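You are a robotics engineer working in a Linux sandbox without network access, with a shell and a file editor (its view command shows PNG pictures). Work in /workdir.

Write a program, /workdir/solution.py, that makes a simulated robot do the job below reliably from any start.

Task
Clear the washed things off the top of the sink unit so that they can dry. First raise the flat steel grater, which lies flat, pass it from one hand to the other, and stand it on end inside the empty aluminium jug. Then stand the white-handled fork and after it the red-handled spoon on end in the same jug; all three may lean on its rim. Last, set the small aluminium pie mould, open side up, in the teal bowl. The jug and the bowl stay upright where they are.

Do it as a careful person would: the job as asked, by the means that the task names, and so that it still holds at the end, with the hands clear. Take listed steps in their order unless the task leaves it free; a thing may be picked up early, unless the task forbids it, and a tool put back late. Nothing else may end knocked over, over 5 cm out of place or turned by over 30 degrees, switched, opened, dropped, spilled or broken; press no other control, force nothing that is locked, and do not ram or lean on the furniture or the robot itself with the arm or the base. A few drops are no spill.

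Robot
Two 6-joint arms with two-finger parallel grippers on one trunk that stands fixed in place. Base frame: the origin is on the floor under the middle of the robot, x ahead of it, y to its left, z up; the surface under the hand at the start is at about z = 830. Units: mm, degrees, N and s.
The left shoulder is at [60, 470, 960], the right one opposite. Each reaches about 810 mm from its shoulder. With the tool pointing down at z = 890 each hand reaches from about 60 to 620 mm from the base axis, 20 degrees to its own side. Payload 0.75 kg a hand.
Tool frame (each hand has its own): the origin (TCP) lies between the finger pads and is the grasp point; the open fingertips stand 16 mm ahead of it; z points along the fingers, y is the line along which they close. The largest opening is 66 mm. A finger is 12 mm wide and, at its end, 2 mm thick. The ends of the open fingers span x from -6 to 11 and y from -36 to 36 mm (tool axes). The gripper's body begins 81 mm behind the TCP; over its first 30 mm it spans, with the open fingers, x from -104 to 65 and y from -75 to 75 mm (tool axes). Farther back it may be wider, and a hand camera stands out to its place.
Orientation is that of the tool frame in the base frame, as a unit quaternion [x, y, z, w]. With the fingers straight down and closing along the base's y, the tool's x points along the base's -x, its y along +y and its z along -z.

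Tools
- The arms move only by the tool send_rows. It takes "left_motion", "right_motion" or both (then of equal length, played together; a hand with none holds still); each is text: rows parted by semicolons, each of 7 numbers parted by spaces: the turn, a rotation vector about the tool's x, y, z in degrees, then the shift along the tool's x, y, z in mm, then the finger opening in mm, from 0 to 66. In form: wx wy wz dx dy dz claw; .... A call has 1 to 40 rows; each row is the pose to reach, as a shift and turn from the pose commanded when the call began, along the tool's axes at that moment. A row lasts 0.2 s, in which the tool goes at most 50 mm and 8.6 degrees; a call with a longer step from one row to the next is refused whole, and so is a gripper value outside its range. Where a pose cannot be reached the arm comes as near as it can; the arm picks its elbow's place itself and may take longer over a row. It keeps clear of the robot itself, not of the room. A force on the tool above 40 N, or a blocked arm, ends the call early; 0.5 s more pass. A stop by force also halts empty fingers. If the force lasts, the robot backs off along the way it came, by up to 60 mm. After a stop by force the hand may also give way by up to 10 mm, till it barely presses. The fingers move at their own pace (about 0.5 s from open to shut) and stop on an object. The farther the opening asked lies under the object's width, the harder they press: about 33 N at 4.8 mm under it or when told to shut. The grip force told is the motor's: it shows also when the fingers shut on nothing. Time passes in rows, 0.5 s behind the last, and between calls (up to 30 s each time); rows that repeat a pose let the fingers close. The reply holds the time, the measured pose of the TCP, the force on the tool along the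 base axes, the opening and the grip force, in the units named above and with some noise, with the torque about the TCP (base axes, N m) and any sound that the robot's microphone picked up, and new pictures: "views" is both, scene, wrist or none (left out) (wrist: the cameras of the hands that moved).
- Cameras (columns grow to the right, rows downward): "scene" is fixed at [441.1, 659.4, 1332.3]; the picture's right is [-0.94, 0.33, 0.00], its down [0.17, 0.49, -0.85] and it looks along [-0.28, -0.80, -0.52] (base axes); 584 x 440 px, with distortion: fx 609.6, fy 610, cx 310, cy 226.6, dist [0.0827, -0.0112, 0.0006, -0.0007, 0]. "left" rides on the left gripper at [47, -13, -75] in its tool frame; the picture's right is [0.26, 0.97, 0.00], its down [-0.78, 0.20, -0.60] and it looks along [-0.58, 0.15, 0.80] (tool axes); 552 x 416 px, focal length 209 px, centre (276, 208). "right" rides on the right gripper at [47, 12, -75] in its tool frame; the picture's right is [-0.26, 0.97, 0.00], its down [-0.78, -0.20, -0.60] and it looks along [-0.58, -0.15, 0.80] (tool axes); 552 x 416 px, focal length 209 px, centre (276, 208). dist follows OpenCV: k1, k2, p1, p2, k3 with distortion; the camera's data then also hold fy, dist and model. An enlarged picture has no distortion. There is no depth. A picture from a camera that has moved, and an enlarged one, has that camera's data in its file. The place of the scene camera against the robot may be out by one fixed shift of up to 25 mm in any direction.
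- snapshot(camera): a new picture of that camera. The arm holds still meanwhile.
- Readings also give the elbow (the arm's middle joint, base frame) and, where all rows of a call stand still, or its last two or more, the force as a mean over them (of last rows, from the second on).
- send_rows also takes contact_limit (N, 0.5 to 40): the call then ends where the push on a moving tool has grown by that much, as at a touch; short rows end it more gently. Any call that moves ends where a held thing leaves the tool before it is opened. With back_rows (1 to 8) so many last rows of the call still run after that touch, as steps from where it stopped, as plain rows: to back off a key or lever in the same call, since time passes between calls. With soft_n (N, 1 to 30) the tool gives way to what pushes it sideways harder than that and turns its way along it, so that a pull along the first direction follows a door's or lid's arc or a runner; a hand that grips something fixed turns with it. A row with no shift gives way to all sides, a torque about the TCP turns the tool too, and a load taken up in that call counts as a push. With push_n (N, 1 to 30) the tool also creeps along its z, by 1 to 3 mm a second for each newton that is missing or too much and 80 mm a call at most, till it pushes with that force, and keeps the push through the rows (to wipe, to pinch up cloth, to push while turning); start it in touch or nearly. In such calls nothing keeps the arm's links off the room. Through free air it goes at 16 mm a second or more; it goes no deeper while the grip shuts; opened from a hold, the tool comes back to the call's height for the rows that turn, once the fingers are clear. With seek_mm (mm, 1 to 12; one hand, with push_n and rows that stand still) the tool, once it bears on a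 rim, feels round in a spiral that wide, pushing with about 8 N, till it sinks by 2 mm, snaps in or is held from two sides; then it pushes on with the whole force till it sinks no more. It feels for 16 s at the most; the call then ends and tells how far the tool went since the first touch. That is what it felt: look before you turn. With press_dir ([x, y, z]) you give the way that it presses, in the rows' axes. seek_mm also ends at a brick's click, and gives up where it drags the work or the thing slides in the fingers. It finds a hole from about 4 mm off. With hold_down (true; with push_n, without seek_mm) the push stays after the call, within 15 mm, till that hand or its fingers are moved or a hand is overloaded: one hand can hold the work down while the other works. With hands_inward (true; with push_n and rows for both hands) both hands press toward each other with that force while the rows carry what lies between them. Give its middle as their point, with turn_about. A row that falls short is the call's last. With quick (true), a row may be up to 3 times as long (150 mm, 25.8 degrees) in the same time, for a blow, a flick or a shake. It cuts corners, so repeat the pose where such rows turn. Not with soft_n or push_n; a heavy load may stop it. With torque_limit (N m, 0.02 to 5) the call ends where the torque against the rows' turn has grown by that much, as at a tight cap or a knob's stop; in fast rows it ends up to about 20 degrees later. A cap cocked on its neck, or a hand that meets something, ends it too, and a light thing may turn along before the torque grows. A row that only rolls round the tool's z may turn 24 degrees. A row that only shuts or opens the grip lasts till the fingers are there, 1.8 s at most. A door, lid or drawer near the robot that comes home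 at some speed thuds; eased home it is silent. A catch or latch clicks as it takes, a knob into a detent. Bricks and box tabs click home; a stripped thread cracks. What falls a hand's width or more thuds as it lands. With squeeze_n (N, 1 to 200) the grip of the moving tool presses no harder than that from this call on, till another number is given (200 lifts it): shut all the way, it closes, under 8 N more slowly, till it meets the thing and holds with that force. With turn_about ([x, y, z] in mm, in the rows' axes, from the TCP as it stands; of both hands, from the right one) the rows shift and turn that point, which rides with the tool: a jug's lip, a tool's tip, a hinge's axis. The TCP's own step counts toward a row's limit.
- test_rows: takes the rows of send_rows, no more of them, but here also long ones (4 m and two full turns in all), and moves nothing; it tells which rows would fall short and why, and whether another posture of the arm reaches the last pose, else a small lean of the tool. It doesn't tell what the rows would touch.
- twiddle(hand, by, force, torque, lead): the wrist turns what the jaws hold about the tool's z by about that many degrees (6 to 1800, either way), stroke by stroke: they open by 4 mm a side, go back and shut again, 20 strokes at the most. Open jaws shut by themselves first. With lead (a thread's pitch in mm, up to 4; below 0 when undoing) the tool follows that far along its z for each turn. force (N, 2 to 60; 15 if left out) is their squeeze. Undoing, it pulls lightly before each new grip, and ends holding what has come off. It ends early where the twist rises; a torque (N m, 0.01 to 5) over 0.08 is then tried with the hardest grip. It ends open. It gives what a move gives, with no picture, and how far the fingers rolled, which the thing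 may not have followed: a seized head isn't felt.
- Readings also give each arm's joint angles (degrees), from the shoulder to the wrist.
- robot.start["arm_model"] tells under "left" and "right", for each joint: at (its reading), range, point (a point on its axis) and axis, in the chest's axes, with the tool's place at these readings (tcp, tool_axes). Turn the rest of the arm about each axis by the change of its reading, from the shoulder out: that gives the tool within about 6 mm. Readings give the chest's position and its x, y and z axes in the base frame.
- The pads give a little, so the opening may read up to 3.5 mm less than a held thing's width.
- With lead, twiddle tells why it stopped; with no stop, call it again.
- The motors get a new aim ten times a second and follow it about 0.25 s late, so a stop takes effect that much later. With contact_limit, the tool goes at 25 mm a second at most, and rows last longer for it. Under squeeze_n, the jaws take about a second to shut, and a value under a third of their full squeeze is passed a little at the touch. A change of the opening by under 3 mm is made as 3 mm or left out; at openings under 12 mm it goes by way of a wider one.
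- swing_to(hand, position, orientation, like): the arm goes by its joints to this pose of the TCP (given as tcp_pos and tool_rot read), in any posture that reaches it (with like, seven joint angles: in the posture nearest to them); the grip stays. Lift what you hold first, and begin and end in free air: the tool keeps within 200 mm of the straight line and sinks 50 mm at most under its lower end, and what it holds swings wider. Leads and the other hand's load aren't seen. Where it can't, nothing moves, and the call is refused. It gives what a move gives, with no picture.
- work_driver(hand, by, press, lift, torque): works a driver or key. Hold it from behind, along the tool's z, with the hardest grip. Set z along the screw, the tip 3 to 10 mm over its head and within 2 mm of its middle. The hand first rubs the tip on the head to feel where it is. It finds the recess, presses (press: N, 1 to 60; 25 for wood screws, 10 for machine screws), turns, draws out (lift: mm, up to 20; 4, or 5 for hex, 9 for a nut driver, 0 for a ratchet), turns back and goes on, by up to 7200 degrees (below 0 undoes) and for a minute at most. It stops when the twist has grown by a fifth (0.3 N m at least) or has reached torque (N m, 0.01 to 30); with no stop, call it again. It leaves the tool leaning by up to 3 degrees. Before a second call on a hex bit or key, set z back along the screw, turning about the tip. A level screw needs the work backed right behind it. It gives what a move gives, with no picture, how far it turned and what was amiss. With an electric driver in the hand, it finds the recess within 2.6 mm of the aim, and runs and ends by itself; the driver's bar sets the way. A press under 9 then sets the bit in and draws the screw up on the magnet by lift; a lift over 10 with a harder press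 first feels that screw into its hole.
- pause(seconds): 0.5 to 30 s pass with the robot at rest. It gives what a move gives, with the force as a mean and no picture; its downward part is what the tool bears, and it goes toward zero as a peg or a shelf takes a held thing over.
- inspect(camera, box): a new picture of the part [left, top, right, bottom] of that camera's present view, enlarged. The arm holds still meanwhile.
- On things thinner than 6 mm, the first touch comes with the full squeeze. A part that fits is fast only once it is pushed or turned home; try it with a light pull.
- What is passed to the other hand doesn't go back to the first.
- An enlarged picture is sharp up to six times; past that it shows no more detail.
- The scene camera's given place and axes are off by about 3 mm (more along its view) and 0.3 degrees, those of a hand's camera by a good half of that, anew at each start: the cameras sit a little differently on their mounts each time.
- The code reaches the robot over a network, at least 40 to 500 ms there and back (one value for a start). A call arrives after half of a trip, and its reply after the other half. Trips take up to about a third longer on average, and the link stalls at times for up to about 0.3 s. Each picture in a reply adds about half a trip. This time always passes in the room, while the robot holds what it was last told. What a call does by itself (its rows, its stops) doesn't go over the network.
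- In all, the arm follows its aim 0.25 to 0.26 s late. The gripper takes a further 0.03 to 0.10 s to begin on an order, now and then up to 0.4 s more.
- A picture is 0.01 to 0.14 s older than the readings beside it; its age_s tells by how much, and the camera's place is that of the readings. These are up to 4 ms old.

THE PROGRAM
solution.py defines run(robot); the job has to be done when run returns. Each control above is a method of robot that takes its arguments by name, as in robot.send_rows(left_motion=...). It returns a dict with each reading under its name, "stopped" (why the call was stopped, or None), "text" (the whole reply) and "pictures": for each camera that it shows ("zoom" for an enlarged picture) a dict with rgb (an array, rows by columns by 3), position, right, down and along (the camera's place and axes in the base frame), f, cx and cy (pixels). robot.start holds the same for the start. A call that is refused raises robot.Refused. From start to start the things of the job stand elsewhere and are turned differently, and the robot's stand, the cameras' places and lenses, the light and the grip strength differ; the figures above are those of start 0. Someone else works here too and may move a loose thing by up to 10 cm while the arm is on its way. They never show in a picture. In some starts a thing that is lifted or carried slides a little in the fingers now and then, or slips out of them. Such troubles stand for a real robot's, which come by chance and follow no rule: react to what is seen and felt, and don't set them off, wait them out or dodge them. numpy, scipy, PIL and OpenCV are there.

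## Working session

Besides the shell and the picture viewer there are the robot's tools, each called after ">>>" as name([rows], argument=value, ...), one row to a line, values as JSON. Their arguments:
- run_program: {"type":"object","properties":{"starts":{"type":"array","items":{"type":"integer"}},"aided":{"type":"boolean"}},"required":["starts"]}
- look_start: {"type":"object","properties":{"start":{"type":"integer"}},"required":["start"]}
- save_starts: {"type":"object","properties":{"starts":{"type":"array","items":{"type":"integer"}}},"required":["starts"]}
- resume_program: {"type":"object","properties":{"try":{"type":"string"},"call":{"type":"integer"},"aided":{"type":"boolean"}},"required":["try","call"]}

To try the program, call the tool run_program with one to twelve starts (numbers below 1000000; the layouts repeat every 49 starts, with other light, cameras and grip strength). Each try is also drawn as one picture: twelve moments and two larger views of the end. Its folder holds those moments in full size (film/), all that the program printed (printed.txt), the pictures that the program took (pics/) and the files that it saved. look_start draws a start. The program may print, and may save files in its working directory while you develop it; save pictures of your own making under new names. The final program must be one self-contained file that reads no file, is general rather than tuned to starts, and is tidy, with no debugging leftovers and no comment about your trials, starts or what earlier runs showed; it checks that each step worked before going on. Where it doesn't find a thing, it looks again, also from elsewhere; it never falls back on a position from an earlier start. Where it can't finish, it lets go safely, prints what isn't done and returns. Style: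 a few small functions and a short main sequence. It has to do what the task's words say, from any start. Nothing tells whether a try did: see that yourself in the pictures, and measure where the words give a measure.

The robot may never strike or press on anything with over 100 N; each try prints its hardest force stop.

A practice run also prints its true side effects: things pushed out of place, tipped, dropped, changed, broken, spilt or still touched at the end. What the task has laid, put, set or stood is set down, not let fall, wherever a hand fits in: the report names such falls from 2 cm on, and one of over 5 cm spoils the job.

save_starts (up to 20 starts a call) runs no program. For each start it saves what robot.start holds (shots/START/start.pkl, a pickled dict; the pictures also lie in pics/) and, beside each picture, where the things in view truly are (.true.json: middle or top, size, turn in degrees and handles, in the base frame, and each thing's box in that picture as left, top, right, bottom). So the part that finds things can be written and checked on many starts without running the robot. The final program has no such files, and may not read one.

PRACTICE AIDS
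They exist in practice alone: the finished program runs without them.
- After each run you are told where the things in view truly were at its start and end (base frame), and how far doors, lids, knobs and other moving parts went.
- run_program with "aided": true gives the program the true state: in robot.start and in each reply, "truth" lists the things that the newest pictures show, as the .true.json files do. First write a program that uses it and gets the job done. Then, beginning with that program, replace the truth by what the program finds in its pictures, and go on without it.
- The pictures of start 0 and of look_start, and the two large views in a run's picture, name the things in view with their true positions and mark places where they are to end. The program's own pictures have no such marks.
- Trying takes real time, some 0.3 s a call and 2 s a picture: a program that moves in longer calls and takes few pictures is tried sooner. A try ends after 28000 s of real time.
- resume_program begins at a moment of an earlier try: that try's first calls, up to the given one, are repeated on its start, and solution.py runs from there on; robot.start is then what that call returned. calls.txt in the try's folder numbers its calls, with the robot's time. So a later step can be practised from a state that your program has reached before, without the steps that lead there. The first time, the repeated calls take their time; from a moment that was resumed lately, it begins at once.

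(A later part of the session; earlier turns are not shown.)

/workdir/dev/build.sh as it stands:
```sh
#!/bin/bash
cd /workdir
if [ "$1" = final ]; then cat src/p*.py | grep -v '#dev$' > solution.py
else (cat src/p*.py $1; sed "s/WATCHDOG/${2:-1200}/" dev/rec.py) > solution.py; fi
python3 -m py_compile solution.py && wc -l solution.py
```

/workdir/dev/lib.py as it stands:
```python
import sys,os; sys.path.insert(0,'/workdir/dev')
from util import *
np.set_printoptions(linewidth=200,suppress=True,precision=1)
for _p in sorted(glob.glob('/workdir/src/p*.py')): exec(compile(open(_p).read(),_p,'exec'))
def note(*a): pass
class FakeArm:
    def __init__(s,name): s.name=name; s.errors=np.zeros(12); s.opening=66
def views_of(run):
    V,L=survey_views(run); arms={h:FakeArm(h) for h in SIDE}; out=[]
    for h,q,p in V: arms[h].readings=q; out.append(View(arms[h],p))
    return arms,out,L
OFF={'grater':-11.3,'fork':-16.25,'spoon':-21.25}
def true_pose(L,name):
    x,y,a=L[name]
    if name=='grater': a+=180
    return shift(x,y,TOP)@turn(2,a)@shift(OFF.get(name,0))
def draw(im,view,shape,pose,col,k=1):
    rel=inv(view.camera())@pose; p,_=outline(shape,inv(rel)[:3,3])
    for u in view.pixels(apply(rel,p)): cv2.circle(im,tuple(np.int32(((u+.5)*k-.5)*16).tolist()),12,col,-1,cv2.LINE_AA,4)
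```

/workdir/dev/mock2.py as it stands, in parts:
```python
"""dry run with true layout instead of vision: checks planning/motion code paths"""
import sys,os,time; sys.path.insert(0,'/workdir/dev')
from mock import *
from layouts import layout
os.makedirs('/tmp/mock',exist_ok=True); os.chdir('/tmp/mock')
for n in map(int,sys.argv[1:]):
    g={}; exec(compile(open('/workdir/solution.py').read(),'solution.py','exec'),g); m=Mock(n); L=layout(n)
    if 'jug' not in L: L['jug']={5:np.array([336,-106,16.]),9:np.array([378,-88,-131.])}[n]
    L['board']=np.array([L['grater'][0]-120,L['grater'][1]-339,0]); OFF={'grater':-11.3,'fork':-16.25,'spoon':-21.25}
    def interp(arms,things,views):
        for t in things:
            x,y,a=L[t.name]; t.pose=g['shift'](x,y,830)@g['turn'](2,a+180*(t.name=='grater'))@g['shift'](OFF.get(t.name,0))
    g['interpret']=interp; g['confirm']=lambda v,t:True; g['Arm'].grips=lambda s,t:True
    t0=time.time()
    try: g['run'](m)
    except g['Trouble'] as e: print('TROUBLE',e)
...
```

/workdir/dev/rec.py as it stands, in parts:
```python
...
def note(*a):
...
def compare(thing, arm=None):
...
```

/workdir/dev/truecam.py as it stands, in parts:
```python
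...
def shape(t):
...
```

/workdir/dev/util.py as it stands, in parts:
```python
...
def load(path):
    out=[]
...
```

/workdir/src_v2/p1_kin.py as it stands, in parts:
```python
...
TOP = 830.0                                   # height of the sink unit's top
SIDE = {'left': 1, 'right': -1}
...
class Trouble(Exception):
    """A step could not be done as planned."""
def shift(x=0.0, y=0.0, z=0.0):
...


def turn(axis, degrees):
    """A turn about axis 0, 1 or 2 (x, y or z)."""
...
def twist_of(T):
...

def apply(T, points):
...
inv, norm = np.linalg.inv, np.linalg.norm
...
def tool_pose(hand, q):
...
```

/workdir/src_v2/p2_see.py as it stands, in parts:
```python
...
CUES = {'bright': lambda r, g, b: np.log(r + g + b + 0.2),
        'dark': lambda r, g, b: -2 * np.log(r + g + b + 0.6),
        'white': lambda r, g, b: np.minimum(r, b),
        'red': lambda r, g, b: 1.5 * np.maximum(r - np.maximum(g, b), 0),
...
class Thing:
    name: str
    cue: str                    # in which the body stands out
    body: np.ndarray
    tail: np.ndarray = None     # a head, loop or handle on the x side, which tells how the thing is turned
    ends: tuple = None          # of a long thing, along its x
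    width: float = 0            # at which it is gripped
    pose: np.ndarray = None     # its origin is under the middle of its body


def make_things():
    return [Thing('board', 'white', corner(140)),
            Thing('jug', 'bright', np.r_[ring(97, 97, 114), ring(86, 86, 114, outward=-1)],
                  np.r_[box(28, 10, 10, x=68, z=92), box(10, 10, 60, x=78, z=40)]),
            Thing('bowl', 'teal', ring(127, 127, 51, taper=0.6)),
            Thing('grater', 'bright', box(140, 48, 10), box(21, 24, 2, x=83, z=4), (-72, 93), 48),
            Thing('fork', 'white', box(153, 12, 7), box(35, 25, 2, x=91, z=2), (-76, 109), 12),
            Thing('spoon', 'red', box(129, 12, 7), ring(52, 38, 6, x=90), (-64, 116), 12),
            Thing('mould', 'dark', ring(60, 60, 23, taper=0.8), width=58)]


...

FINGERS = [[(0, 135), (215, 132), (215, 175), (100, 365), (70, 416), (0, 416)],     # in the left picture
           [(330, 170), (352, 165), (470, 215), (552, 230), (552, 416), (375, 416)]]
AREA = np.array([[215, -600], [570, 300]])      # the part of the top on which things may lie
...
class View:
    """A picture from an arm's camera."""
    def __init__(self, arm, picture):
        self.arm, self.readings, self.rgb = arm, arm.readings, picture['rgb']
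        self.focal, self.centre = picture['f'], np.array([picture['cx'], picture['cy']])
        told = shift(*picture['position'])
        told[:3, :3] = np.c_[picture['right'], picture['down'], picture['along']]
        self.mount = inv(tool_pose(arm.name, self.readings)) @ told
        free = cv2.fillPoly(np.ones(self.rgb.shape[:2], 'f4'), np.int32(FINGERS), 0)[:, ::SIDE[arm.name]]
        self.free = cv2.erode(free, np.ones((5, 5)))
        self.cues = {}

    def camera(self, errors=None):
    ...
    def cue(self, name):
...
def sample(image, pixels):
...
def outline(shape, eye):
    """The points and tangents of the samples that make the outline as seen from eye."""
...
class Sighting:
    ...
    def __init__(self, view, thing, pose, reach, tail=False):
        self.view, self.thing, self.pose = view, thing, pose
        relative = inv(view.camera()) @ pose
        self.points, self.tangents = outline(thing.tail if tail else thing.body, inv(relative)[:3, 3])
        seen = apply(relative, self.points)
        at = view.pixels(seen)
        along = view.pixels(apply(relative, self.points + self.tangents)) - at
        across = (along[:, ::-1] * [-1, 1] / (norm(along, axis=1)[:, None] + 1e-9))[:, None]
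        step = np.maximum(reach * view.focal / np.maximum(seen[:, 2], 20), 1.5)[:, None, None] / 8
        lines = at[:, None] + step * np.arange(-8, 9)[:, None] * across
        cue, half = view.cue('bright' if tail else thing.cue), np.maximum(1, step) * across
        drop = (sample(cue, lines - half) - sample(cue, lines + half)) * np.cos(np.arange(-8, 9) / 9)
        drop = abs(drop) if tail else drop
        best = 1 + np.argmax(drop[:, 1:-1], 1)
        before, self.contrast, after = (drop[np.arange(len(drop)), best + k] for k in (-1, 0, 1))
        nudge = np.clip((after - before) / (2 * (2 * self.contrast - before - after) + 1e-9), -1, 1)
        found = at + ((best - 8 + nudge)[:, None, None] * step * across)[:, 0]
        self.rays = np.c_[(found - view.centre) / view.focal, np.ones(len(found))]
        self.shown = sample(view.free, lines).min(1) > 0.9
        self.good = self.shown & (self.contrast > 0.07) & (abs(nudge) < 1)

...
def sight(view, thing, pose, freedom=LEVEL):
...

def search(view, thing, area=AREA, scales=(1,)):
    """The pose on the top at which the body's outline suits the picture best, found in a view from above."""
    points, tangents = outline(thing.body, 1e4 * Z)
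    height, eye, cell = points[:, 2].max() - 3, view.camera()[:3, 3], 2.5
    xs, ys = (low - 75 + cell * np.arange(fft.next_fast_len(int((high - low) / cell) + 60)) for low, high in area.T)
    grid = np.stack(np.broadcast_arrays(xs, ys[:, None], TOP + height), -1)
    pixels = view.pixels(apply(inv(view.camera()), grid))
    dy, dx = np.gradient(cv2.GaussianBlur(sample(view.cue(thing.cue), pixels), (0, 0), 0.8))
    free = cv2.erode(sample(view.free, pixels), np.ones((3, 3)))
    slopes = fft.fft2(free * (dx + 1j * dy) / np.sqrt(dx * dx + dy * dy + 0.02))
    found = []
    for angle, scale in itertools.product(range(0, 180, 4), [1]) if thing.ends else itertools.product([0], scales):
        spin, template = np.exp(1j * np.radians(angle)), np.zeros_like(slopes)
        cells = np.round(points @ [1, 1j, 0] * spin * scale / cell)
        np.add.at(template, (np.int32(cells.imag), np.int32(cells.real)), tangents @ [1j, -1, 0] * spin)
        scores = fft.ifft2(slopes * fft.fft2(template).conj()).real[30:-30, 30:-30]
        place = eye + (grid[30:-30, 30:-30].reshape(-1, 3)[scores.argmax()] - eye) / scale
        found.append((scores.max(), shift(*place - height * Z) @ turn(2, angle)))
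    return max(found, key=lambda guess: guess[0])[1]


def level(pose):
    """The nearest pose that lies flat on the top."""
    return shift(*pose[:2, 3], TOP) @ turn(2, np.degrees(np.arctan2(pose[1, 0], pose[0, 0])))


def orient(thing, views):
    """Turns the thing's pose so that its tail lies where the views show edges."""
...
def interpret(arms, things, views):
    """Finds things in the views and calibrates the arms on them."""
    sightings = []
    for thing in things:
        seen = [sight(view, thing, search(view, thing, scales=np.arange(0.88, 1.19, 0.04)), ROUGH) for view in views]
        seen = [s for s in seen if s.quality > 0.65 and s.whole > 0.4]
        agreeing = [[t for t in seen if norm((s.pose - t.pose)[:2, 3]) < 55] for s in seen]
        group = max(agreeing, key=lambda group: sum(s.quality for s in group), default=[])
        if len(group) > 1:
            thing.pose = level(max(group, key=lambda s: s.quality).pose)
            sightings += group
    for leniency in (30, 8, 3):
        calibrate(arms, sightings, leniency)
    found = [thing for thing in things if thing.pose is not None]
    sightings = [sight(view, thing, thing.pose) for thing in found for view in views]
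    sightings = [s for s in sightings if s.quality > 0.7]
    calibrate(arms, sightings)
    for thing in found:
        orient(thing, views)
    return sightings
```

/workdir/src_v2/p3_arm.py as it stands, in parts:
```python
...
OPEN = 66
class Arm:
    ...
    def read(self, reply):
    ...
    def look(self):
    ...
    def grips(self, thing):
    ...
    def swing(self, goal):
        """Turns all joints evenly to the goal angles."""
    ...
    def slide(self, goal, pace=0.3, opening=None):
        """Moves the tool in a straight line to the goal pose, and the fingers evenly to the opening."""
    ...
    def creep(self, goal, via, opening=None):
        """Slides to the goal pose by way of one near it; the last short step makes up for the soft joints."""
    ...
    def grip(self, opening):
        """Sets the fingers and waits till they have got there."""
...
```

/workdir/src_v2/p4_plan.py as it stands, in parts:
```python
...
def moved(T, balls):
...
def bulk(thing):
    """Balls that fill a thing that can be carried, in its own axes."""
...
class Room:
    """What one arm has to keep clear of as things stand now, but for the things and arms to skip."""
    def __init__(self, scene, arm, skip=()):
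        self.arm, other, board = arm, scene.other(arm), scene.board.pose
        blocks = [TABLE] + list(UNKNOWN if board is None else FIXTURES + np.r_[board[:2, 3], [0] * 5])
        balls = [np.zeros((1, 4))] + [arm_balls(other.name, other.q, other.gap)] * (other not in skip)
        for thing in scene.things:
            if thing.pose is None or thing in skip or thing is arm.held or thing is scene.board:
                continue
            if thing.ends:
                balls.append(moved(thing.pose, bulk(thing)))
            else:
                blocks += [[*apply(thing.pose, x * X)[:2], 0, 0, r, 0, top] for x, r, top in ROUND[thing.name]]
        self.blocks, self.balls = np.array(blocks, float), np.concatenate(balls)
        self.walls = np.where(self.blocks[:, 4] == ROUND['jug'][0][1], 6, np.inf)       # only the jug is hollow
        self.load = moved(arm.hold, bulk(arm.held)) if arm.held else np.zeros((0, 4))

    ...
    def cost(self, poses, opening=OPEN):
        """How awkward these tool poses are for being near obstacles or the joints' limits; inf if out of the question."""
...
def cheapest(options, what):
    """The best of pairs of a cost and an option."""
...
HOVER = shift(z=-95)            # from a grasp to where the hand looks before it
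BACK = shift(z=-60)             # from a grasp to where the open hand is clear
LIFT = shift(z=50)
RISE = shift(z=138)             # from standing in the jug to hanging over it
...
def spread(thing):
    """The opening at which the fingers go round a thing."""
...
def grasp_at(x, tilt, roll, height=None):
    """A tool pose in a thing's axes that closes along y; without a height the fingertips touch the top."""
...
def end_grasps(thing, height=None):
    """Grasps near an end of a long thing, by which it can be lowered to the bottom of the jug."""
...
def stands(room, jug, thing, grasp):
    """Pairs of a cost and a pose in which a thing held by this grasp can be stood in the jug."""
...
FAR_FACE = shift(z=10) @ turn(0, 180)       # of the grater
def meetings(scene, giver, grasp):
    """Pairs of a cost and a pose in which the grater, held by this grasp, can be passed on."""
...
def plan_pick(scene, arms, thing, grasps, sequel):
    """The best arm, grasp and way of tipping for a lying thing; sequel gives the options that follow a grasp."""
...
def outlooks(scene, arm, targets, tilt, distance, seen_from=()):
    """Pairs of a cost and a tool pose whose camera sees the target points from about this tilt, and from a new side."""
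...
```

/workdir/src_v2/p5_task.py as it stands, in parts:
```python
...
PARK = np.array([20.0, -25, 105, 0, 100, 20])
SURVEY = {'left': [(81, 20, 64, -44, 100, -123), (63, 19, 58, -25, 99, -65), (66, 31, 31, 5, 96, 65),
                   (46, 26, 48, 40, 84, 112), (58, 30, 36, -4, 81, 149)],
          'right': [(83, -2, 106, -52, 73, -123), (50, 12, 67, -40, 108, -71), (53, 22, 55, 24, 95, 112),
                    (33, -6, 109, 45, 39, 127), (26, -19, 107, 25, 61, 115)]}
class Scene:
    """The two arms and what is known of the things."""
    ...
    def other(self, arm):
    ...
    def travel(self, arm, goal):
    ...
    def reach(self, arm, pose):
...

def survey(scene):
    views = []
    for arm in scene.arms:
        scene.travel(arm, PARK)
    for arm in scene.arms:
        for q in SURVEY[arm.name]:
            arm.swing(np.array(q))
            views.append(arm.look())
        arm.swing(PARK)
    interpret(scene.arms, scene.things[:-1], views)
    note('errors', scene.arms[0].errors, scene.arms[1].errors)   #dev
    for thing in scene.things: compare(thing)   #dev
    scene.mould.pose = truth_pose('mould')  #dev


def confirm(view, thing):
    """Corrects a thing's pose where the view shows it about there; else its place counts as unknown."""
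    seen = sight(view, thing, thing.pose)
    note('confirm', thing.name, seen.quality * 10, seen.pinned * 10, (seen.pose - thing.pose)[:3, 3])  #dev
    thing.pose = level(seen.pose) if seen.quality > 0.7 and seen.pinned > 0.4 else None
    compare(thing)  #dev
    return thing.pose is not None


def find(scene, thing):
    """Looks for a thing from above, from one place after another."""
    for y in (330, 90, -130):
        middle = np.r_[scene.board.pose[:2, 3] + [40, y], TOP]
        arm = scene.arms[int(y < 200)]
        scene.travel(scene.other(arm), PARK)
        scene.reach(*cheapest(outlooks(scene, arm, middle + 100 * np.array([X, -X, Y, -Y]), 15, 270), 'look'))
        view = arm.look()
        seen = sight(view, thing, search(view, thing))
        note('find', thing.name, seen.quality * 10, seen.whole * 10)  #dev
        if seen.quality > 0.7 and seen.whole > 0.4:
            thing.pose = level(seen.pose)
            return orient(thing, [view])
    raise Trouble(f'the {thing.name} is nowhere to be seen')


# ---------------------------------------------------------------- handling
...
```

View /workdir/v/m.png

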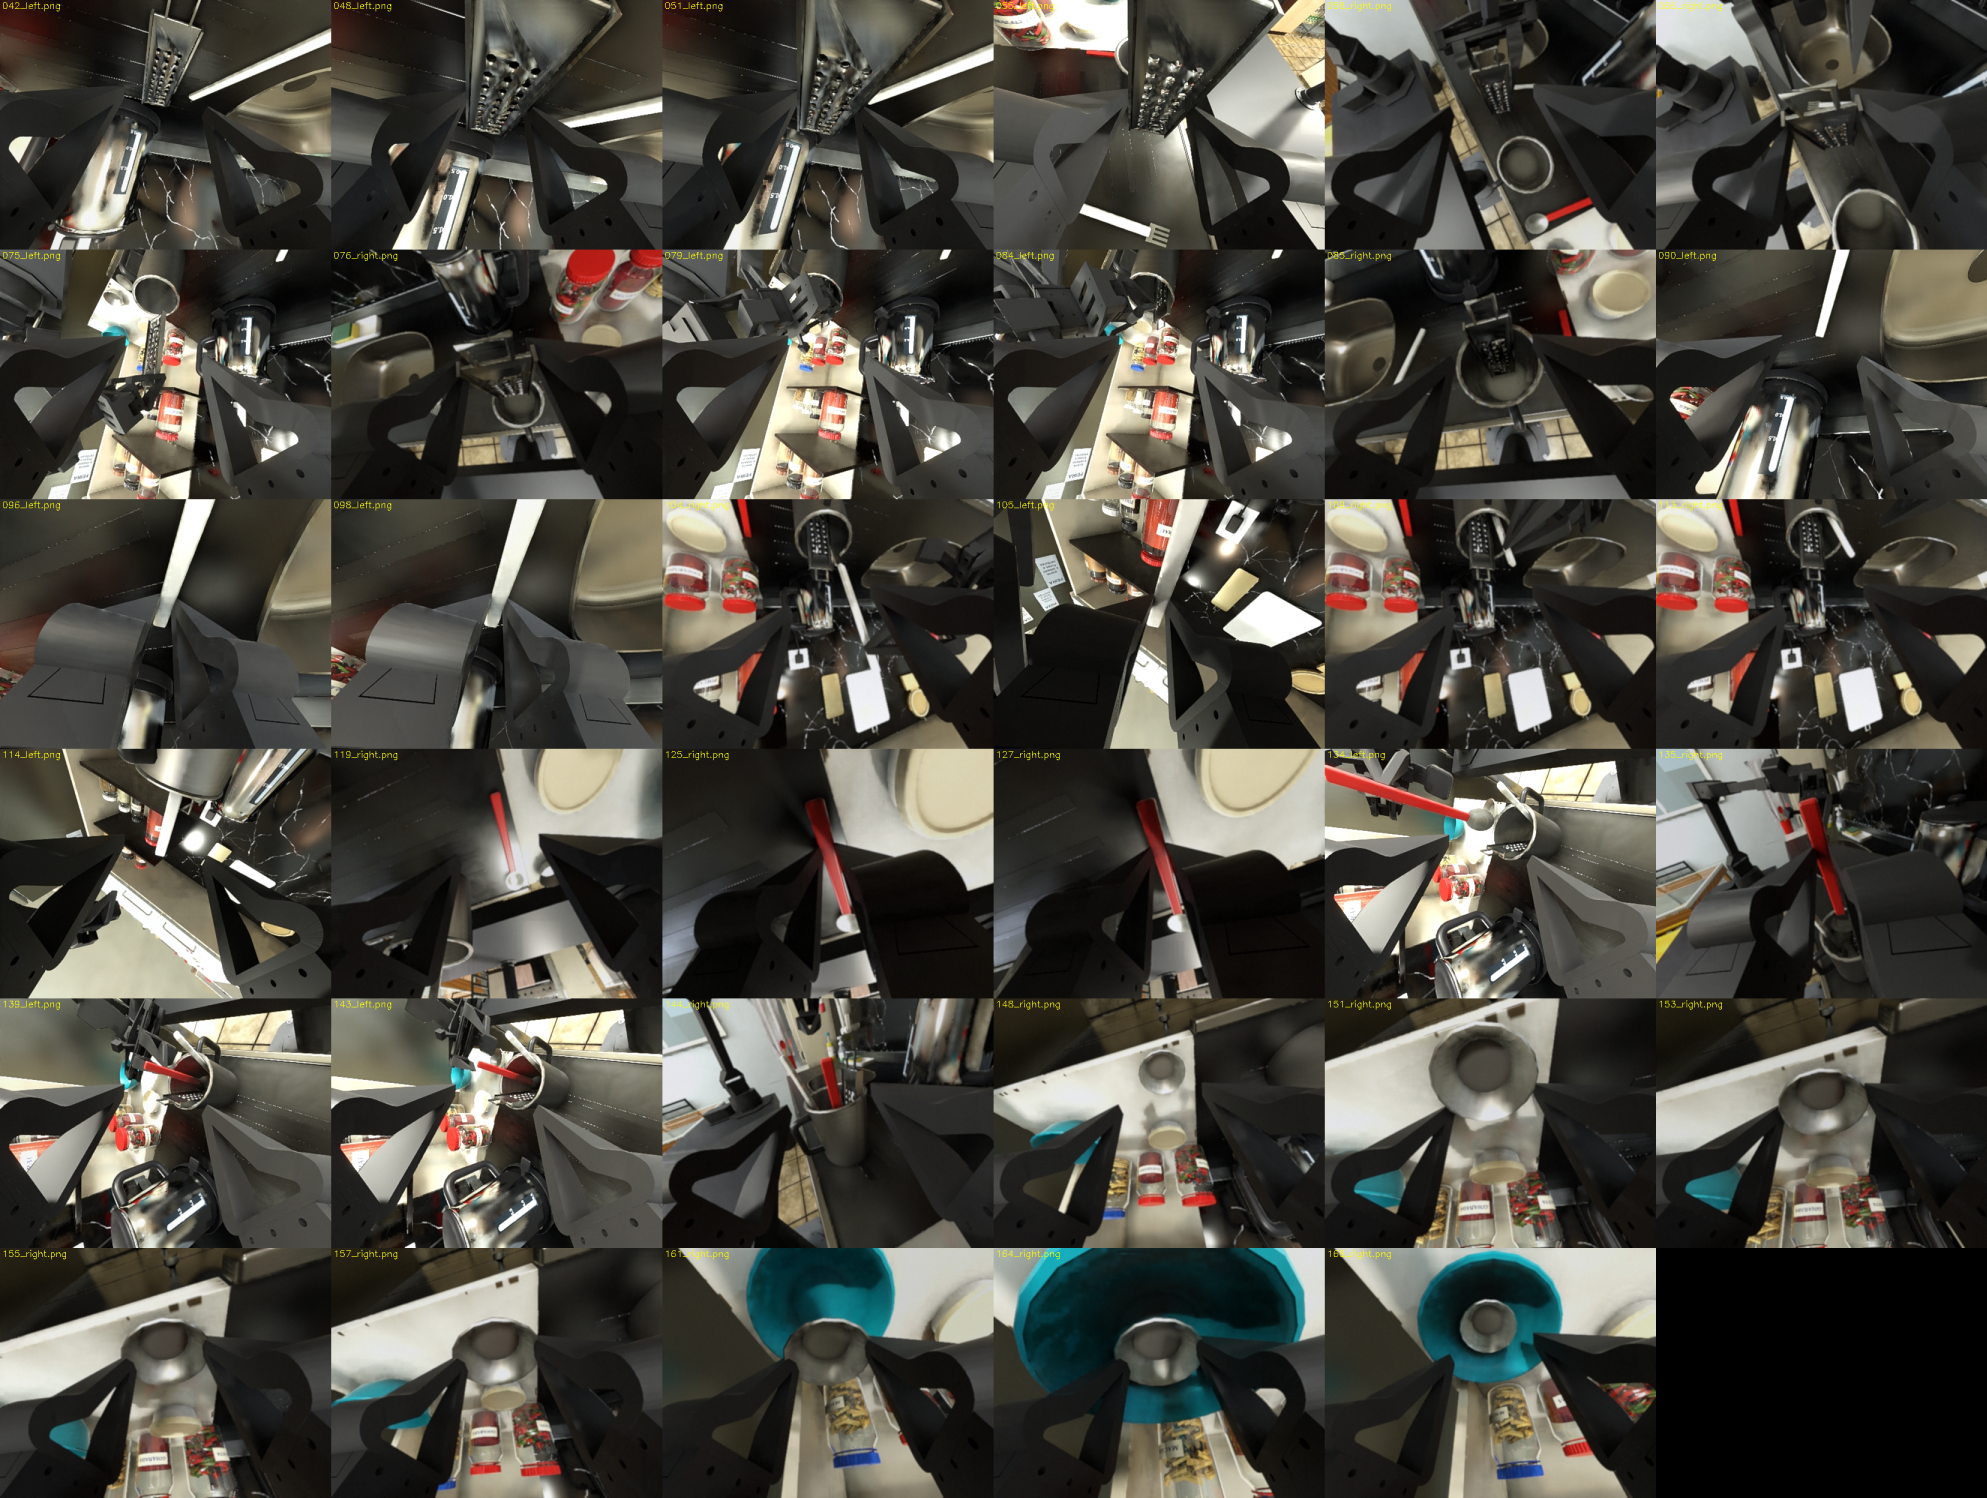

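```bash
cd /workdir; cat > dev/states.py <<'E'
"""views with program state and truth for a full run"""
import sys; sys.path.insert(0,'/workdir/dev')
from lib import *
NAMES = {'flat grater': 'grater', 'fork': 'fork', 'spoon': 'spoon', 'pie mould': 'mould', 'bowl': 'bowl', 'aluminium jug': 'jug'}
def looks(run):
    L=load(run); S=load(run+'/states.pkl'); out=[]
    for s in S:
        m,a,r=L[s['call']]; arms={}
        for h,d in s['arms'].items():
            A=arms[h]=FakeArm(h); A.__dict__.update(d); A.q=A.readings+A.errors[:6]; A.pose=tool_pose(h,A.q)
        s['A']=arms; s['view']=View(arms[s['arm']],r['pictures'][s['arm']]); s['truth']={NAMES[t['name']]:t for t in r.get('truth') or [] if t['name'] in NAMES}; out.append(s)
    return out
E
python3 - <<'E'
import sys; sys.path.insert(0,'/workdir/dev')
from states import *
acc={}
for r in ('011_start0','011_start1','011_start2','011_start3'):
    for s in looks('/workdir/runs/'+r):
        g=s['A'][s['arm']].gap; k=11 if 5<g<15 else 47 if 43<g<52 else 66 if g>62 else None
        im=s['view'].rgb[:,::SIDE[s['arm']]].astype('f4')
        acc.setdefault(k,[]).append(im)
ims=[]
for k in (66,47,11):
    A=np.array(acc[k]); im=np.uint8(np.clip(255*(A.mean(0)/255)**.6,0,255))[...,::-1].copy(); im=cv2.resize(im,None,fx=1.15,fy=1.15)
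    for x in range(0,552,50): cv2.line(im,(int(x*1.15),0),(int(x*1.15),478),(0,160,0),1); cv2.putText(im,str(x),(int(x*1.15),12),0,.4,(0,255,255))
    for y in range(0,416,50): cv2.line(im,(0,int(y*1.15)),(635,int(y*1.15)),(0,160,0),1); cv2.putText(im,str(y),(0,int(y*1.15)),0,.4,(0,255,255))
    ims.append(im)
cv2.imwrite('/workdir/v/m.png',np.hstack(ims))
E
```

```text
(no output)
```

View /workdir/v/m.png

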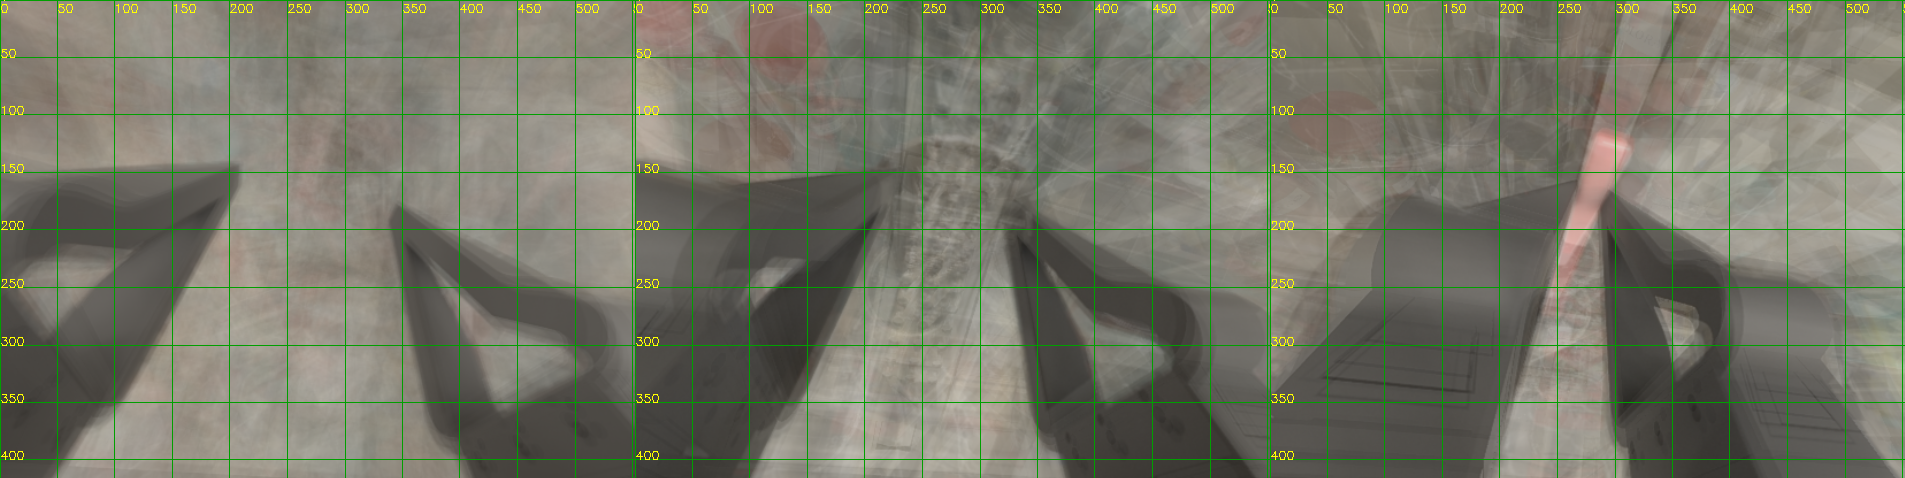

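```bash
cd /workdir; python3 - <<'E'
p='src/p2_see.py'; s=open(p).read()
i=s.index("FINGERS = "); j=s.index("AREA = ")
s=s[:i]+'''FINGERS = np.array([[[0, 158, 280, 148, 188, 416, 0, 416], [281, 153, 552, 245, 552, 416, 298, 416]],       # their outlines in
                    [[0, 137, 224, 133, 76, 416, 0, 416], [331, 163, 552, 245, 552, 416, 374, 416]]])       # the left picture
'''+s[j:]
s=s.replace("""        free = cv2.fillPoly(np.ones(self.rgb.shape[:2], 'f4'), np.int32(FINGERS), 0)[:, ::SIDE[arm.name]]
""","""        fingers = np.int32(FINGERS[0] + (FINGERS[1] - FINGERS[0]) * (arm.gap - 11) / 55).reshape(2, 4, 2)
        free = cv2.fillPoly(np.ones(self.rgb.shape[:2], 'f4'), fingers, 0)[:, ::SIDE[arm.name]]
""")
i=s.index("def search("); j=s.index("def level(")
s=s[:i]+'''def search(views, thing, area=AREA, scales=(1,)):
    """The pose on the top at which the body's outline best suits some views from above."""
    points, tangents = outline(thing.body, 1e4 * Z)
    height, eye, cell = points[:, 2].max() - 3, views[0].camera()[:3, 3], 2.5
    xs, ys = (low - 75 + cell * np.arange(fft.next_fast_len(int((high - low) / cell) + 60)) for low, high in area.T)
    grid = np.stack(np.broadcast_arrays(xs, ys[:, None], TOP + height), -1)
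    power, slopes = 1 + (thing.cue == 'any'), 0       # a squared slope is blind to which side is the brighter
    for view in views:
        pixels = view.pixels(apply(inv(view.camera()), grid))
        dy, dx = np.gradient(cv2.GaussianBlur(sample(view.cue(thing.cue), pixels), (0, 0), 0.8))
        free = cv2.erode(sample(view.free, pixels), np.ones((3, 3)))
        slopes += fft.fft2(free * ((dx + 1j * dy) / np.sqrt(dx * dx + dy * dy + SOFT)) ** power)
    found = []
    for angle, scale in itertools.product(range(0, 180, 4), [1]) if thing.ends else itertools.product([0], scales):
        spin, template = np.exp(1j * np.radians(angle)), np.zeros_like(slopes)
        cells = np.round(points @ [1, 1j, 0] * spin * scale / cell)
        np.add.at(template, (np.int32(cells.imag), np.int32(cells.real)), (tangents @ [1j, -1, 0] * spin) ** power)
        scores = fft.ifft2(slopes * fft.fft2(template).conj()).real[30:-30, 30:-30]
        place = eye + (grid[30:-30, 30:-30].reshape(-1, 3)[scores.argmax()] - eye) / scale
        found.append((scores.max(), shift(*place - height * Z) @ turn(2, angle)))
        search.scores, search.grid = scores, grid[30:-30, 30:-30]   #dev
    return max(found, key=lambda guess: guess[0])[1]


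SOFT = 0.02


'''+s[j:]
s=s.replace("search(view, thing, scales","search([view], thing, scales")
s=s.replace("        'dark': lambda r, g, b: -2 * np.log(r + g + b + 0.6),\n","        'any': lambda r, g, b: 2 * np.log(r + g + b + 0.6),\n")
s=s.replace("Thing('mould', 'dark'","Thing('mould', 'any'")
s=s.replace("drop = abs(drop) if tail else drop","drop = abs(drop) if tail or thing.cue == 'any' else drop")
open(p,'w').write(s)
p='src/p5_task.py'; s=open(p).read()
s=s.replace("search(view, thing)","search([view], thing)")
open(p,'w').write(s)
p='dev/lib.py'; s=open(p).read()
s=s.replace("s.opening=66","s.opening=s.gap=66")
open(p,'w').write(s)
E
cat > dev/t_mould.py <<'E'
import sys; sys.path.insert(0,'/workdir/dev')
from states import *
import lib
def get(run):
    if os.path.exists(run+'/cal2.pkl'):
        arms,V,L=views_of(run); E=pickle.load(open(run+'/cal2.pkl','rb'))
        for h in arms: arms[h].errors=E[h]
        return V,L['mould'][:2]
    S=looks(run); V=[s['view'] for s in S[:10]]
    for v in V: v.arm.errors=S[10]['A'][v.arm.name].errors
    return V,np.array([s['truth']['mould'] for s in S if 'mould' in s['truth']][0]['centre'][:2])
if __name__=='__main__':
  for run in sys.argv[1:]:
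    V,c=get(run); th=make_things()[-1]; out=run[-11:]
    for soft in (.02,.005,.001):
        lib.SOFT=soft
        P=search(V,th); sc=search.scores; d=norm(search.grid[...,:2]-c,axis=2)
        out+=f' | {(P[:2,3]-c).round()} {sc[d<12].max():.0f} vs {sc[d>15].max():.0f}'
    print(out,[(round(s.quality,1),round(s.whole,1)) for s in (sight(v,th,P) for v in V[5:])])
E
export OMP_NUM_THREADS=1; timeout 500 python3 dev/t_mould.py runs/009_start? runs/009_start10 runs/011_start? | sed 's/np.float64//g'
```

```text
/009_start0 | [-10.  -1.] 155 vs 85 | [-7. -1.] 177 vs 115 | [-7. -1.] 187 vs 139 [((1.0), (0.9)), ((0.0), (0.0)), ((0.9), (0.7)), ((0.9), (0.6)), ((1.0), (0.9))]
/009_start1 | [ 2. -0.] 136 vs 93 | [ 2. -0.] 166 vs 128 | [ 2. -0.] 179 vs 152 [((1.0), (1.0)), ((0.6), (0.0)), ((0.7), (0.6)), ((1.0), (1.0)), ((0.9), (0.6))]
/009_start2 | [2. 0.] 161 vs 83 | [2. 0.] 185 vs 112 | [2. 0.] 197 vs 134 [((1.0), (0.9)), ((0.0), (0.0)), ((1.0), (0.9)), ((1.0), (1.0)), ((1.0), (1.0))]
/009_start3 | [ 3. -1.] 163 vs 90 | [ 3. -1.] 192 vs 122 | [ 3. -1.] 202 vs 139 [((0.9), (0.8)), ((1.0), (0.2)), ((0.8), (0.6)), ((1.0), (1.0)), ((1.0), (1.0))]
/009_start4 | [ 1. -2.] 168 vs 90 | [ 1. -4.] 195 vs 121 | [ 1. -4.] 206 vs 143 [((0.9), (0.9)), ((0.8), (0.0)), ((0.9), (0.8)), ((1.0), (1.0)), ((1.0), (1.0))]
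/009_start5 | [-0. -8.] 77 vs 71 | [ 80. 272.] 95 vs 114 | [ 80. 275.] 106 vs 146 [((0.6), (0.0)), ((0.7), (0.3)), ((0.8), (0.7)), ((0.8), (0.6)), ((0.5), (0.3))]
/009_start6 | [8. 2.] 146 vs 89 | [8. 2.] 167 vs 126 | [8. 2.] 175 vs 150 [((1.0), (1.0)), ((0.0), (0.0)), ((0.9), (0.8)), ((1.0), (0.9)), ((1.0), (0.2))]
/009_start7 | [10.  2.] 122 vs 95 | [10.  2.] 142 vs 128 | [27. 17.] 151 vs 152 [((0.8), (0.5)), ((0.0), (0.0)), ((0.9), (0.8)), ((0.5), (0.2)), ((0.6), (0.1))]
/009_start8 | [-2. -2.] 164 vs 92 | [-2. -2.] 181 vs 125 | [-2. -5.] 191 vs 146 [((1.0), (0.9)), ((0.0), (0.0)), ((0.9), (0.9)), ((0.9), (0.8)), ((1.0), (0.9))]
/009_start9 | [ 2. -6.] 115 vs 62 | [ 2. -6.] 141 vs 90 | [ 2. -6.] 151 vs 120 [((1.0), (0.3)), ((0.0), (0.0)), ((0.9), (0.8)), ((1.0), (0.0)), ((1.0), (0.9))]
009_start10 | [-0.  2.] 142 vs 86 | [-0. -1.] 163 vs 119 | [-0. -1.] 173 vs 140 [((0.9), (0.8)), ((0.0), (0.0)), ((0.9), (0.7)), ((0.9), (0.4)), ((1.0), (0.9))]
/011_start0 | [-7. -1.] 159 vs 86 | [-7. -1.] 181 vs 117 | [-7. -1.] 190 vs 140 [((1.0), (0.9)), ((0.0), (0.0)), ((0.9), (0.7)), ((1.0), (0.9)), ((1.0), (1.0))]
/011_start1 | [ 2. -0.] 141 vs 96 | [ 2. -0.] 169 vs 136 | [ 2. -0.] 183 vs 164 [((1.0), (1.0)), ((0.7), (0.0)), ((0.8), (0.5)), ((1.0), (1.0)), ((0.9), (0.6))]
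/011_start2 | [2. 3.] 155 vs 84 | [2. 0.] 176 vs 111 | [2. 0.] 184 vs 130 [((1.0), (0.9)), ((0.0), (0.0)), ((0.9), (0.8)), ((0.9), (0.8)), ((1.0), (1.0))]
/011_start3 | [ 3. -1.] 162 vs 90 | [ 3. -1.] 191 vs 122 | [ 3. -1.] 201 vs 141 [((1.0), (0.9)), ((1.0), (0.3)), ((0.8), (0.7)), ((1.0), (1.0)), ((1.0), (0.9))]
```

```bash
cd /workdir; cat > /tmp/t.py <<'E'
import sys; sys.path.insert(0,'/workdir/dev')
from t_mould import *
ims=[]
for run in ('009_start5','009_start7'):
    V,c=get('/workdir/runs/'+run); th=make_things()[-1]
    for v in V[5:]:
        im=v.rgb[...,::-1].copy(); u=v.pixels(apply(inv(v.camera()),np.r_[c,850])); cv2.circle(im,tuple(np.int32(u).tolist()),45,(0,255,0),1); ims.append(cv2.resize(im,None,fx=.7,fy=.7,interpolation=cv2.INTER_AREA))
cv2.imwrite('/workdir/v/m.png',np.vstack([np.hstack(ims[:5]),np.hstack(ims[5:])]))
E
python3 /tmp/t.py
```

```text
(no output)
```

View /workdir/v/m.png

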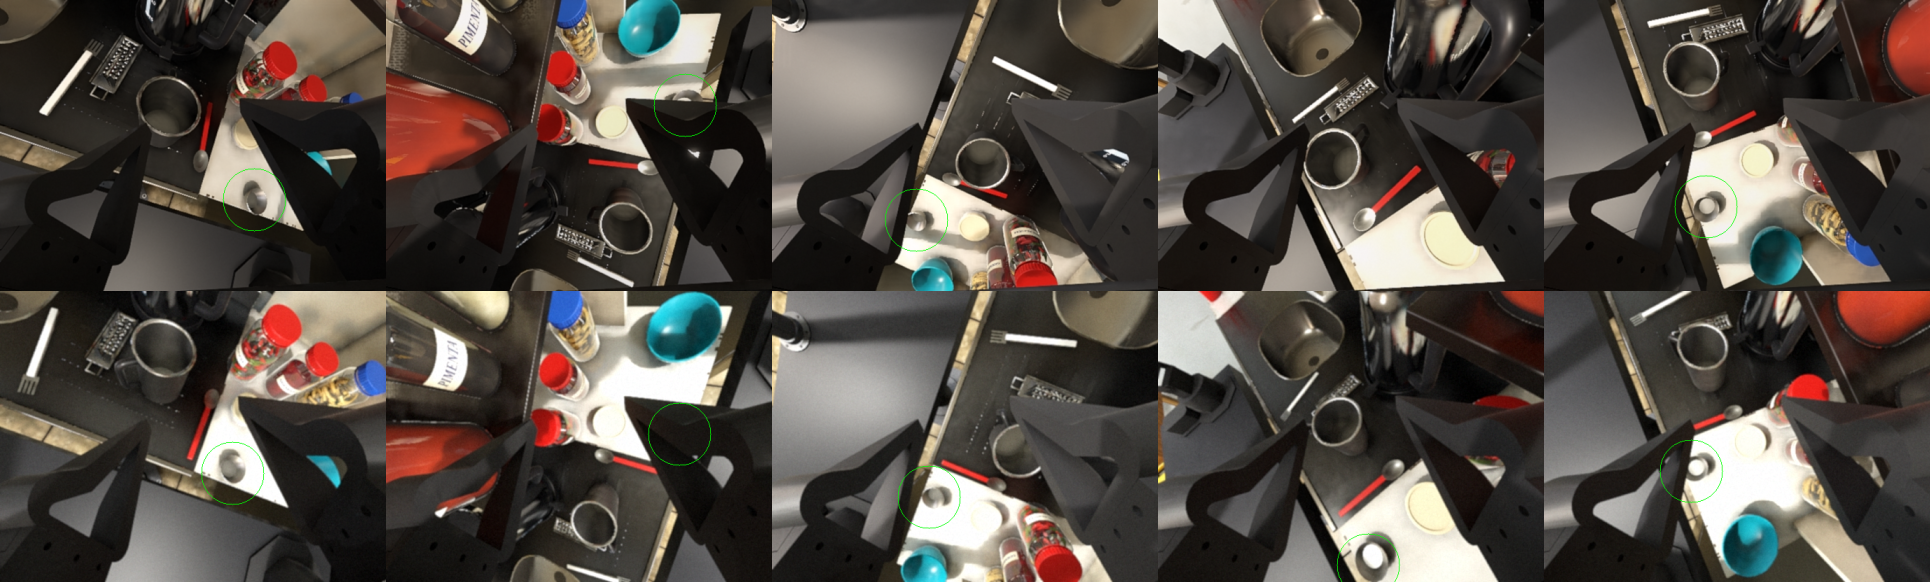

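```bash
cd /workdir; python3 - <<'E'
p='src/p2_see.py'; s=open(p).read()
s=s.replace("    power, slopes = 1 + (thing.cue == 'any'), 0       # a squared slope is blind to which side is the brighter\n","    power = 1 + (thing.cue == 'any')        # a squared slope is blind to which side is the brighter\n    slopes, count = 0, 1.5\n")
s=s.replace("        slopes += fft.fft2(free * ((dx + 1j * dy) / np.sqrt(dx * dx + dy * dy + SOFT)) ** power)\n    found = []\n","        slopes, count = slopes + free * ((dx + 1j * dy) / np.sqrt(dx * dx + dy * dy + 0.02)) ** power, count + free\n    slopes, found = fft.fft2(slopes / count), []\n")
s=s.replace("SOFT = 0.02\n\n\n","")
s=s.replace("    pose: np.ndarray = None     # its origin is under the middle of its body\n","    pose: np.ndarray = None     # its origin is under the middle of its body\n    lost: bool = False          # it is no longer at that pose\n")
open(p,'w').write(s)
p='src/p4_plan.py'; s=open(p).read()
s=s.replace("if thing.pose is None or thing in skip","if thing.pose is None or thing.lost or thing in skip")
open(p,'w').write(s)
p='src/p5_task.py'; s=open(p).read()
i=s.index("def survey(")
s=s[:i]+'''def survey(scene):
    views = []
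    for arm in scene.arms:
        scene.travel(arm, PARK)
    for arm in scene.arms:
        for q in SURVEY[arm.name]:
            arm.swing(np.array(q))
            views.append(arm.look())
        arm.swing(PARK)
    interpret(scene.arms, scene.things[:-1], views)
    scene.mould.pose = search(views, scene.mould)
    note('errors', scene.arms[0].errors, scene.arms[1].errors)   #dev
    for thing in scene.things: compare(thing)   #dev


def confirm(view, thing):
    """Corrects a lying thing's pose where the view shows it about there; else the thing counts as lost."""
    seen = sight(view, thing, thing.pose)
    note('confirm', thing.name, seen.quality * 10, seen.pinned * 10, (seen.pose - thing.pose)[:3, 3])  #dev
    thing.lost = seen.quality < 0.65 or seen.pinned < 0.4
    if not thing.lost:
        thing.pose = level(seen.pose)
    compare(thing)  #dev
    return not thing.lost


def find(scene, thing):
    """Looks for a lost thing from above: first round about its last place, then all over the top."""
    views, sweep = [], [np.r_[scene.board.pose[:2, 3] + [60, y], TOP] for y in (350, 120, -110)]
    last = np.mean(sweep, 0) if thing.pose is None else np.r_[thing.pose[:2, 3], TOP]
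    for middle in [last, last, last] + sweep:
        targets = middle + 130 * np.array([X, -X, Y, -Y, 0 * X])
        eyes = [view.camera()[:3, 3] for view in views]
        arm, pose = cheapest([option for arm in scene.arms if not arm.held
                              for option in outlooks(scene, arm, targets, 15, 260, eyes)], 'look round')
        scene.reach(arm, pose)
        views.append(arm.look())
        guess = search(views, thing)
        seen = max((sight(view, thing, guess) for view in views), key=lambda seen: seen.quality + seen.whole)
        note('find', thing.name, seen.quality * 10, seen.whole * 10, seen.pose[:3, 3])  #dev
        if seen.quality > 0.7 and seen.whole > 0.4:
            thing.pose, thing.lost = level(seen.pose), False
            orient(thing, views)
            compare(thing)  #dev
            return
    raise Trouble(f'the {thing.name} is nowhere to be seen')


# ---------------------------------------------------------------- handling

def close_on(arm, thing, grasp):
    arm.grip(0)
    note('gap', thing.name, arm.gap)  #dev
    if not arm.grips(thing):
        raise Trouble(f'the {arm.name} hand missed the {thing.name}')
    arm.held, arm.hold = thing, inv(grasp)


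def release(arm):
    """Lets go and draws the hand back."""
    width, arm.held = arm.held.width, None
    arm.grip(min(width + 14, OPEN))
    arm.slide(arm.pose @ BACK)
    arm.grip(OPEN)


def pick(scene, thing, arms, grasps, sequel):
    """Takes a lying thing and lifts it; returns the arm that holds it."""
    if thing.lost:
        find(scene, thing)
    for arm in scene.arms:
        if arm not in arms:
            scene.travel(arm, PARK)
    arm, grasp, tip = plan_pick(scene, arms, thing, grasps, sequel)
    note('pick', arm.name, twist_of(grasp), twist_of(tip))  #dev
    scene.travel(scene.other(arm), PARK)
    scene.reach(arm, thing.pose @ tip @ grasp @ HOVER)
    beside = np.eye(4) if thing.ends else shift(*np.r_[grasp[:2, 0], 0] * 22 * np.sign(grasp[2, 0] + 1e-6))
    for distance in (28, 0):
        if not confirm(arm.look(), thing):
            raise Trouble(f'the {thing.name} is not where it was seen')
        if distance:
            arm.slide(thing.pose @ beside @ tip @ grasp @ shift(z=-distance), 0.4, spread(thing))
    goal = thing.pose @ tip @ grasp
    if thing.ends:
        sink = (spread(thing) - thing.width) / 2 * abs(tip[2, 1])       # as leaning fingers close
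        touch = shift(z=sink - 2.5) @ goal
        arm.slide(touch, 0.2)
        note('touch', (arm.pose - touch)[:3, 3])  #dev
        arm.slide(shift(z=max((arm.pose - touch)[2, 3], 0) - sink) @ arm.pose, opening=thing.width + 3)
    else:
        arm.slide(thing.pose @ beside @ grasp, 0.2)
        arm.slide(goal, 0.2)
    close_on(arm, thing, grasp)
    arm.slide(LIFT @ goal)
    arm.look(); compare(thing, arm)  #dev
    return arm


def pass_on(scene, giver):
    """Passes the grater to the other hand."""
    taker, grater = scene.other(giver), scene.grater
    pose = cheapest(meetings(scene, giver, inv(giver.hold)), 'pass the grater')
    scene.reach(giver, pose @ inv(giver.hold))
    giver.look(); compare(grater, giver)  #dev
    room = Room(scene, taker, [grater])
    grasp = cheapest([(room.cost([grater.pose @ grasp @ HOVER, grater.pose @ grasp]) + min(c for c, _ in jug_sequel(scene, grater)(taker, grasp)), grasp)
                      for grasp in FAR_FACE @ end_grasps(grater, 5)], 'take the grater over')
    scene.reach(taker, grater.pose @ grasp @ HOVER)
    taker.look(); compare(grater, giver)  #dev
    taker.creep(grater.pose @ grasp, grater.pose @ grasp @ shift(z=-28))
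    close_on(taker, grater, grasp)
    release(giver)
    taker.look(); compare(grater, taker)  #dev
    scene.travel(giver, PARK)
    return taker


def jug_sequel(scene, thing):
    return lambda arm, grasp: stands(Room(scene, arm, [thing, scene.other(arm)]), scene.jug, thing, grasp)


def stand(scene, arm):
    """Stands the thing that the arm holds in the jug."""
    thing, watcher = arm.held, scene.other(arm)
    if scene.jug.lost:
        find(scene, scene.jug)
    pose = cheapest(jug_sequel(scene, thing)(arm, inv(arm.hold)), f'stand the {thing.name} in the jug')
    scene.reach(arm, RISE @ pose @ inv(arm.hold))
    targets = np.r_[apply(scene.jug.pose, scene.jug.body[:36:9, 0]), moved(thing.pose, bulk(thing))[::6, :3]]
    scene.reach(*cheapest(outlooks(scene, watcher, targets, 55, 210), 'watch'))
    if not confirm(watcher.look(), scene.jug):
        raise Trouble('the jug is not where it was seen')
    compare(thing, arm)  #dev
    arm.look()  #dev
    goal = pose @ inv(arm.hold)
    arm.creep(shift(z=-1.5) @ goal, shift(z=20) @ goal)
    watcher.look(); compare(thing, arm)  #dev
    release(arm)
    watcher.look(); arm.look(); compare(thing)  #dev


def nests(scene, arm, grasp):
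    """Pairs of a cost and a pose in which the mould, held by this grasp, can be set in the bowl."""
    room = Room(scene, arm, [scene.mould, scene.bowl, scene.other(arm)])
    for angle in range(0, 360, 20):
        pose = shift(*scene.bowl.pose[:2, 3], TOP + 4) @ turn(2, angle)
        yield room.cost([shift(z=70) @ pose @ grasp, pose @ grasp, pose @ grasp @ BACK]), pose


def holder(scene, thing):
    return next((arm for arm in scene.arms if arm.held is thing), None)


def nest_mould(scene):
    grasps = [turn(2, angle) @ grasp_at(0, tilt, 0, 26) for angle in range(0, 360, 20) for tilt in (-15, 0, 15)]
    arm = holder(scene, scene.mould) or pick(scene, scene.mould, scene.arms[1:], grasps, lambda arm, grasp: nests(scene, arm, grasp))
    if scene.bowl.lost:
        find(scene, scene.bowl)
    goal = cheapest(nests(scene, arm, inv(arm.hold)), 'set the mould in the bowl') @ inv(arm.hold)
    scene.reach(arm, shift(z=70) @ goal)
    confirm(arm.look(), scene.bowl); compare(scene.mould, arm)  #dev
    arm.creep(goal, shift(z=20) @ goal)
    arm.look(); compare(scene.mould, arm)  #dev
    release(arm)
    arm.look(); compare(scene.mould)  #dev


def stand_grater(scene):
    grater, (left, right) = scene.grater, scene.arms
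    if not holder(scene, grater):
        grasps = [grasp_at(*how) for how in itertools.product((-48, -35, -15, 5), (-15, 0, 10, 20, 30), (0, 180))]
        pick(scene, grater, [left], grasps, lambda arm, grasp: meetings(scene, arm, grasp))
    if left.held:
        pass_on(scene, left)
    stand(scene, right)


def stand_utensil(scene, thing):
    stand(scene, holder(scene, thing) or pick(scene, thing, scene.arms, end_grasps(thing), jug_sequel(scene, thing)))


def recover(scene):
    """Frees the hands that hold nothing, after a step has gone wrong."""
    for arm in scene.arms:
        if arm.held and not arm.grips(arm.held):
            arm.held.lost, arm.held = True, None
        if not arm.held and arm.opening < OPEN:
            arm.grip(max(arm.gap + 14, 26) if arm.gap < 50 else OPEN)
            arm.slide(arm.pose @ BACK)
            arm.grip(OPEN)


def run(robot):
    scene = Scene(robot)
    survey(scene)
    for step in (stand_grater, lambda scene: stand_utensil(scene, scene.fork), lambda scene: stand_utensil(scene, scene.spoon), nest_mould):
        for _ in range(4):
            try:
                step(scene)
                break
            except Trouble as trouble:
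                note('TROUBLE', trouble)
                scene.arms[0].look(); scene.arms[1].look(); [compare(t) for t in scene.things[1:]]  #dev
                recover(scene)
        else:
            return print('gave up')
    for arm in scene.arms:
        scene.travel(arm, PARK)
'''
open(p,'w').write(s)
p='dev/mock2.py'; s=open(p).read()
s=s.replace("g['interpret']=interp;","g['interpret']=interp; g['search']=lambda *a,**k:g['shift'](*L['mould'][:2],830);")
open(p,'w').write(s)
E
dev/build.sh; export OMP_NUM_THREADS=1; timeout 300 python3 dev/mock2.py 1 2; sed -i 's/for soft in (.02,.005,.001)/for soft in (.02,)/' dev/t_mould.py; timeout 500 python3 dev/t_mould.py runs/009_start? runs/009_start10 | sed 's/np.float64//g' | cut -c1-45
```

```text
937 solution.py
1 calls 93 8s
2 calls 94 7s
/009_start0 | [-10.  -1.] 17 vs 9 [((1.0), (0
/009_start1 | [ 2. -0.] 13 vs 8 [((1.0), (1.0
/009_start2 | [2. 0.] 17 vs 8 [((1.0), (0.9))
/009_start3 | [ 3. -1.] 16 vs 8 [((0.9), (0.8
/009_start4 | [ 1. -2.] 16 vs 8 [((0.9), (0.9
/009_start5 | [-0. -8.] 10 vs 8 [((0.9), (0.7
/009_start6 | [8. 2.] 16 vs 10 [((1.0), (1.0)
/009_start7 | [10.  2.] 14 vs 10 [((0.8), (0.
/009_start8 | [-2. -2.] 17 vs 9 [((1.0), (0.9
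/009_start9 | [ 2. -6.] 14 vs 7 [((1.0), (0.3
009_start10 | [-0.  2.] 16 vs 9 [((0.9), (0.9
```

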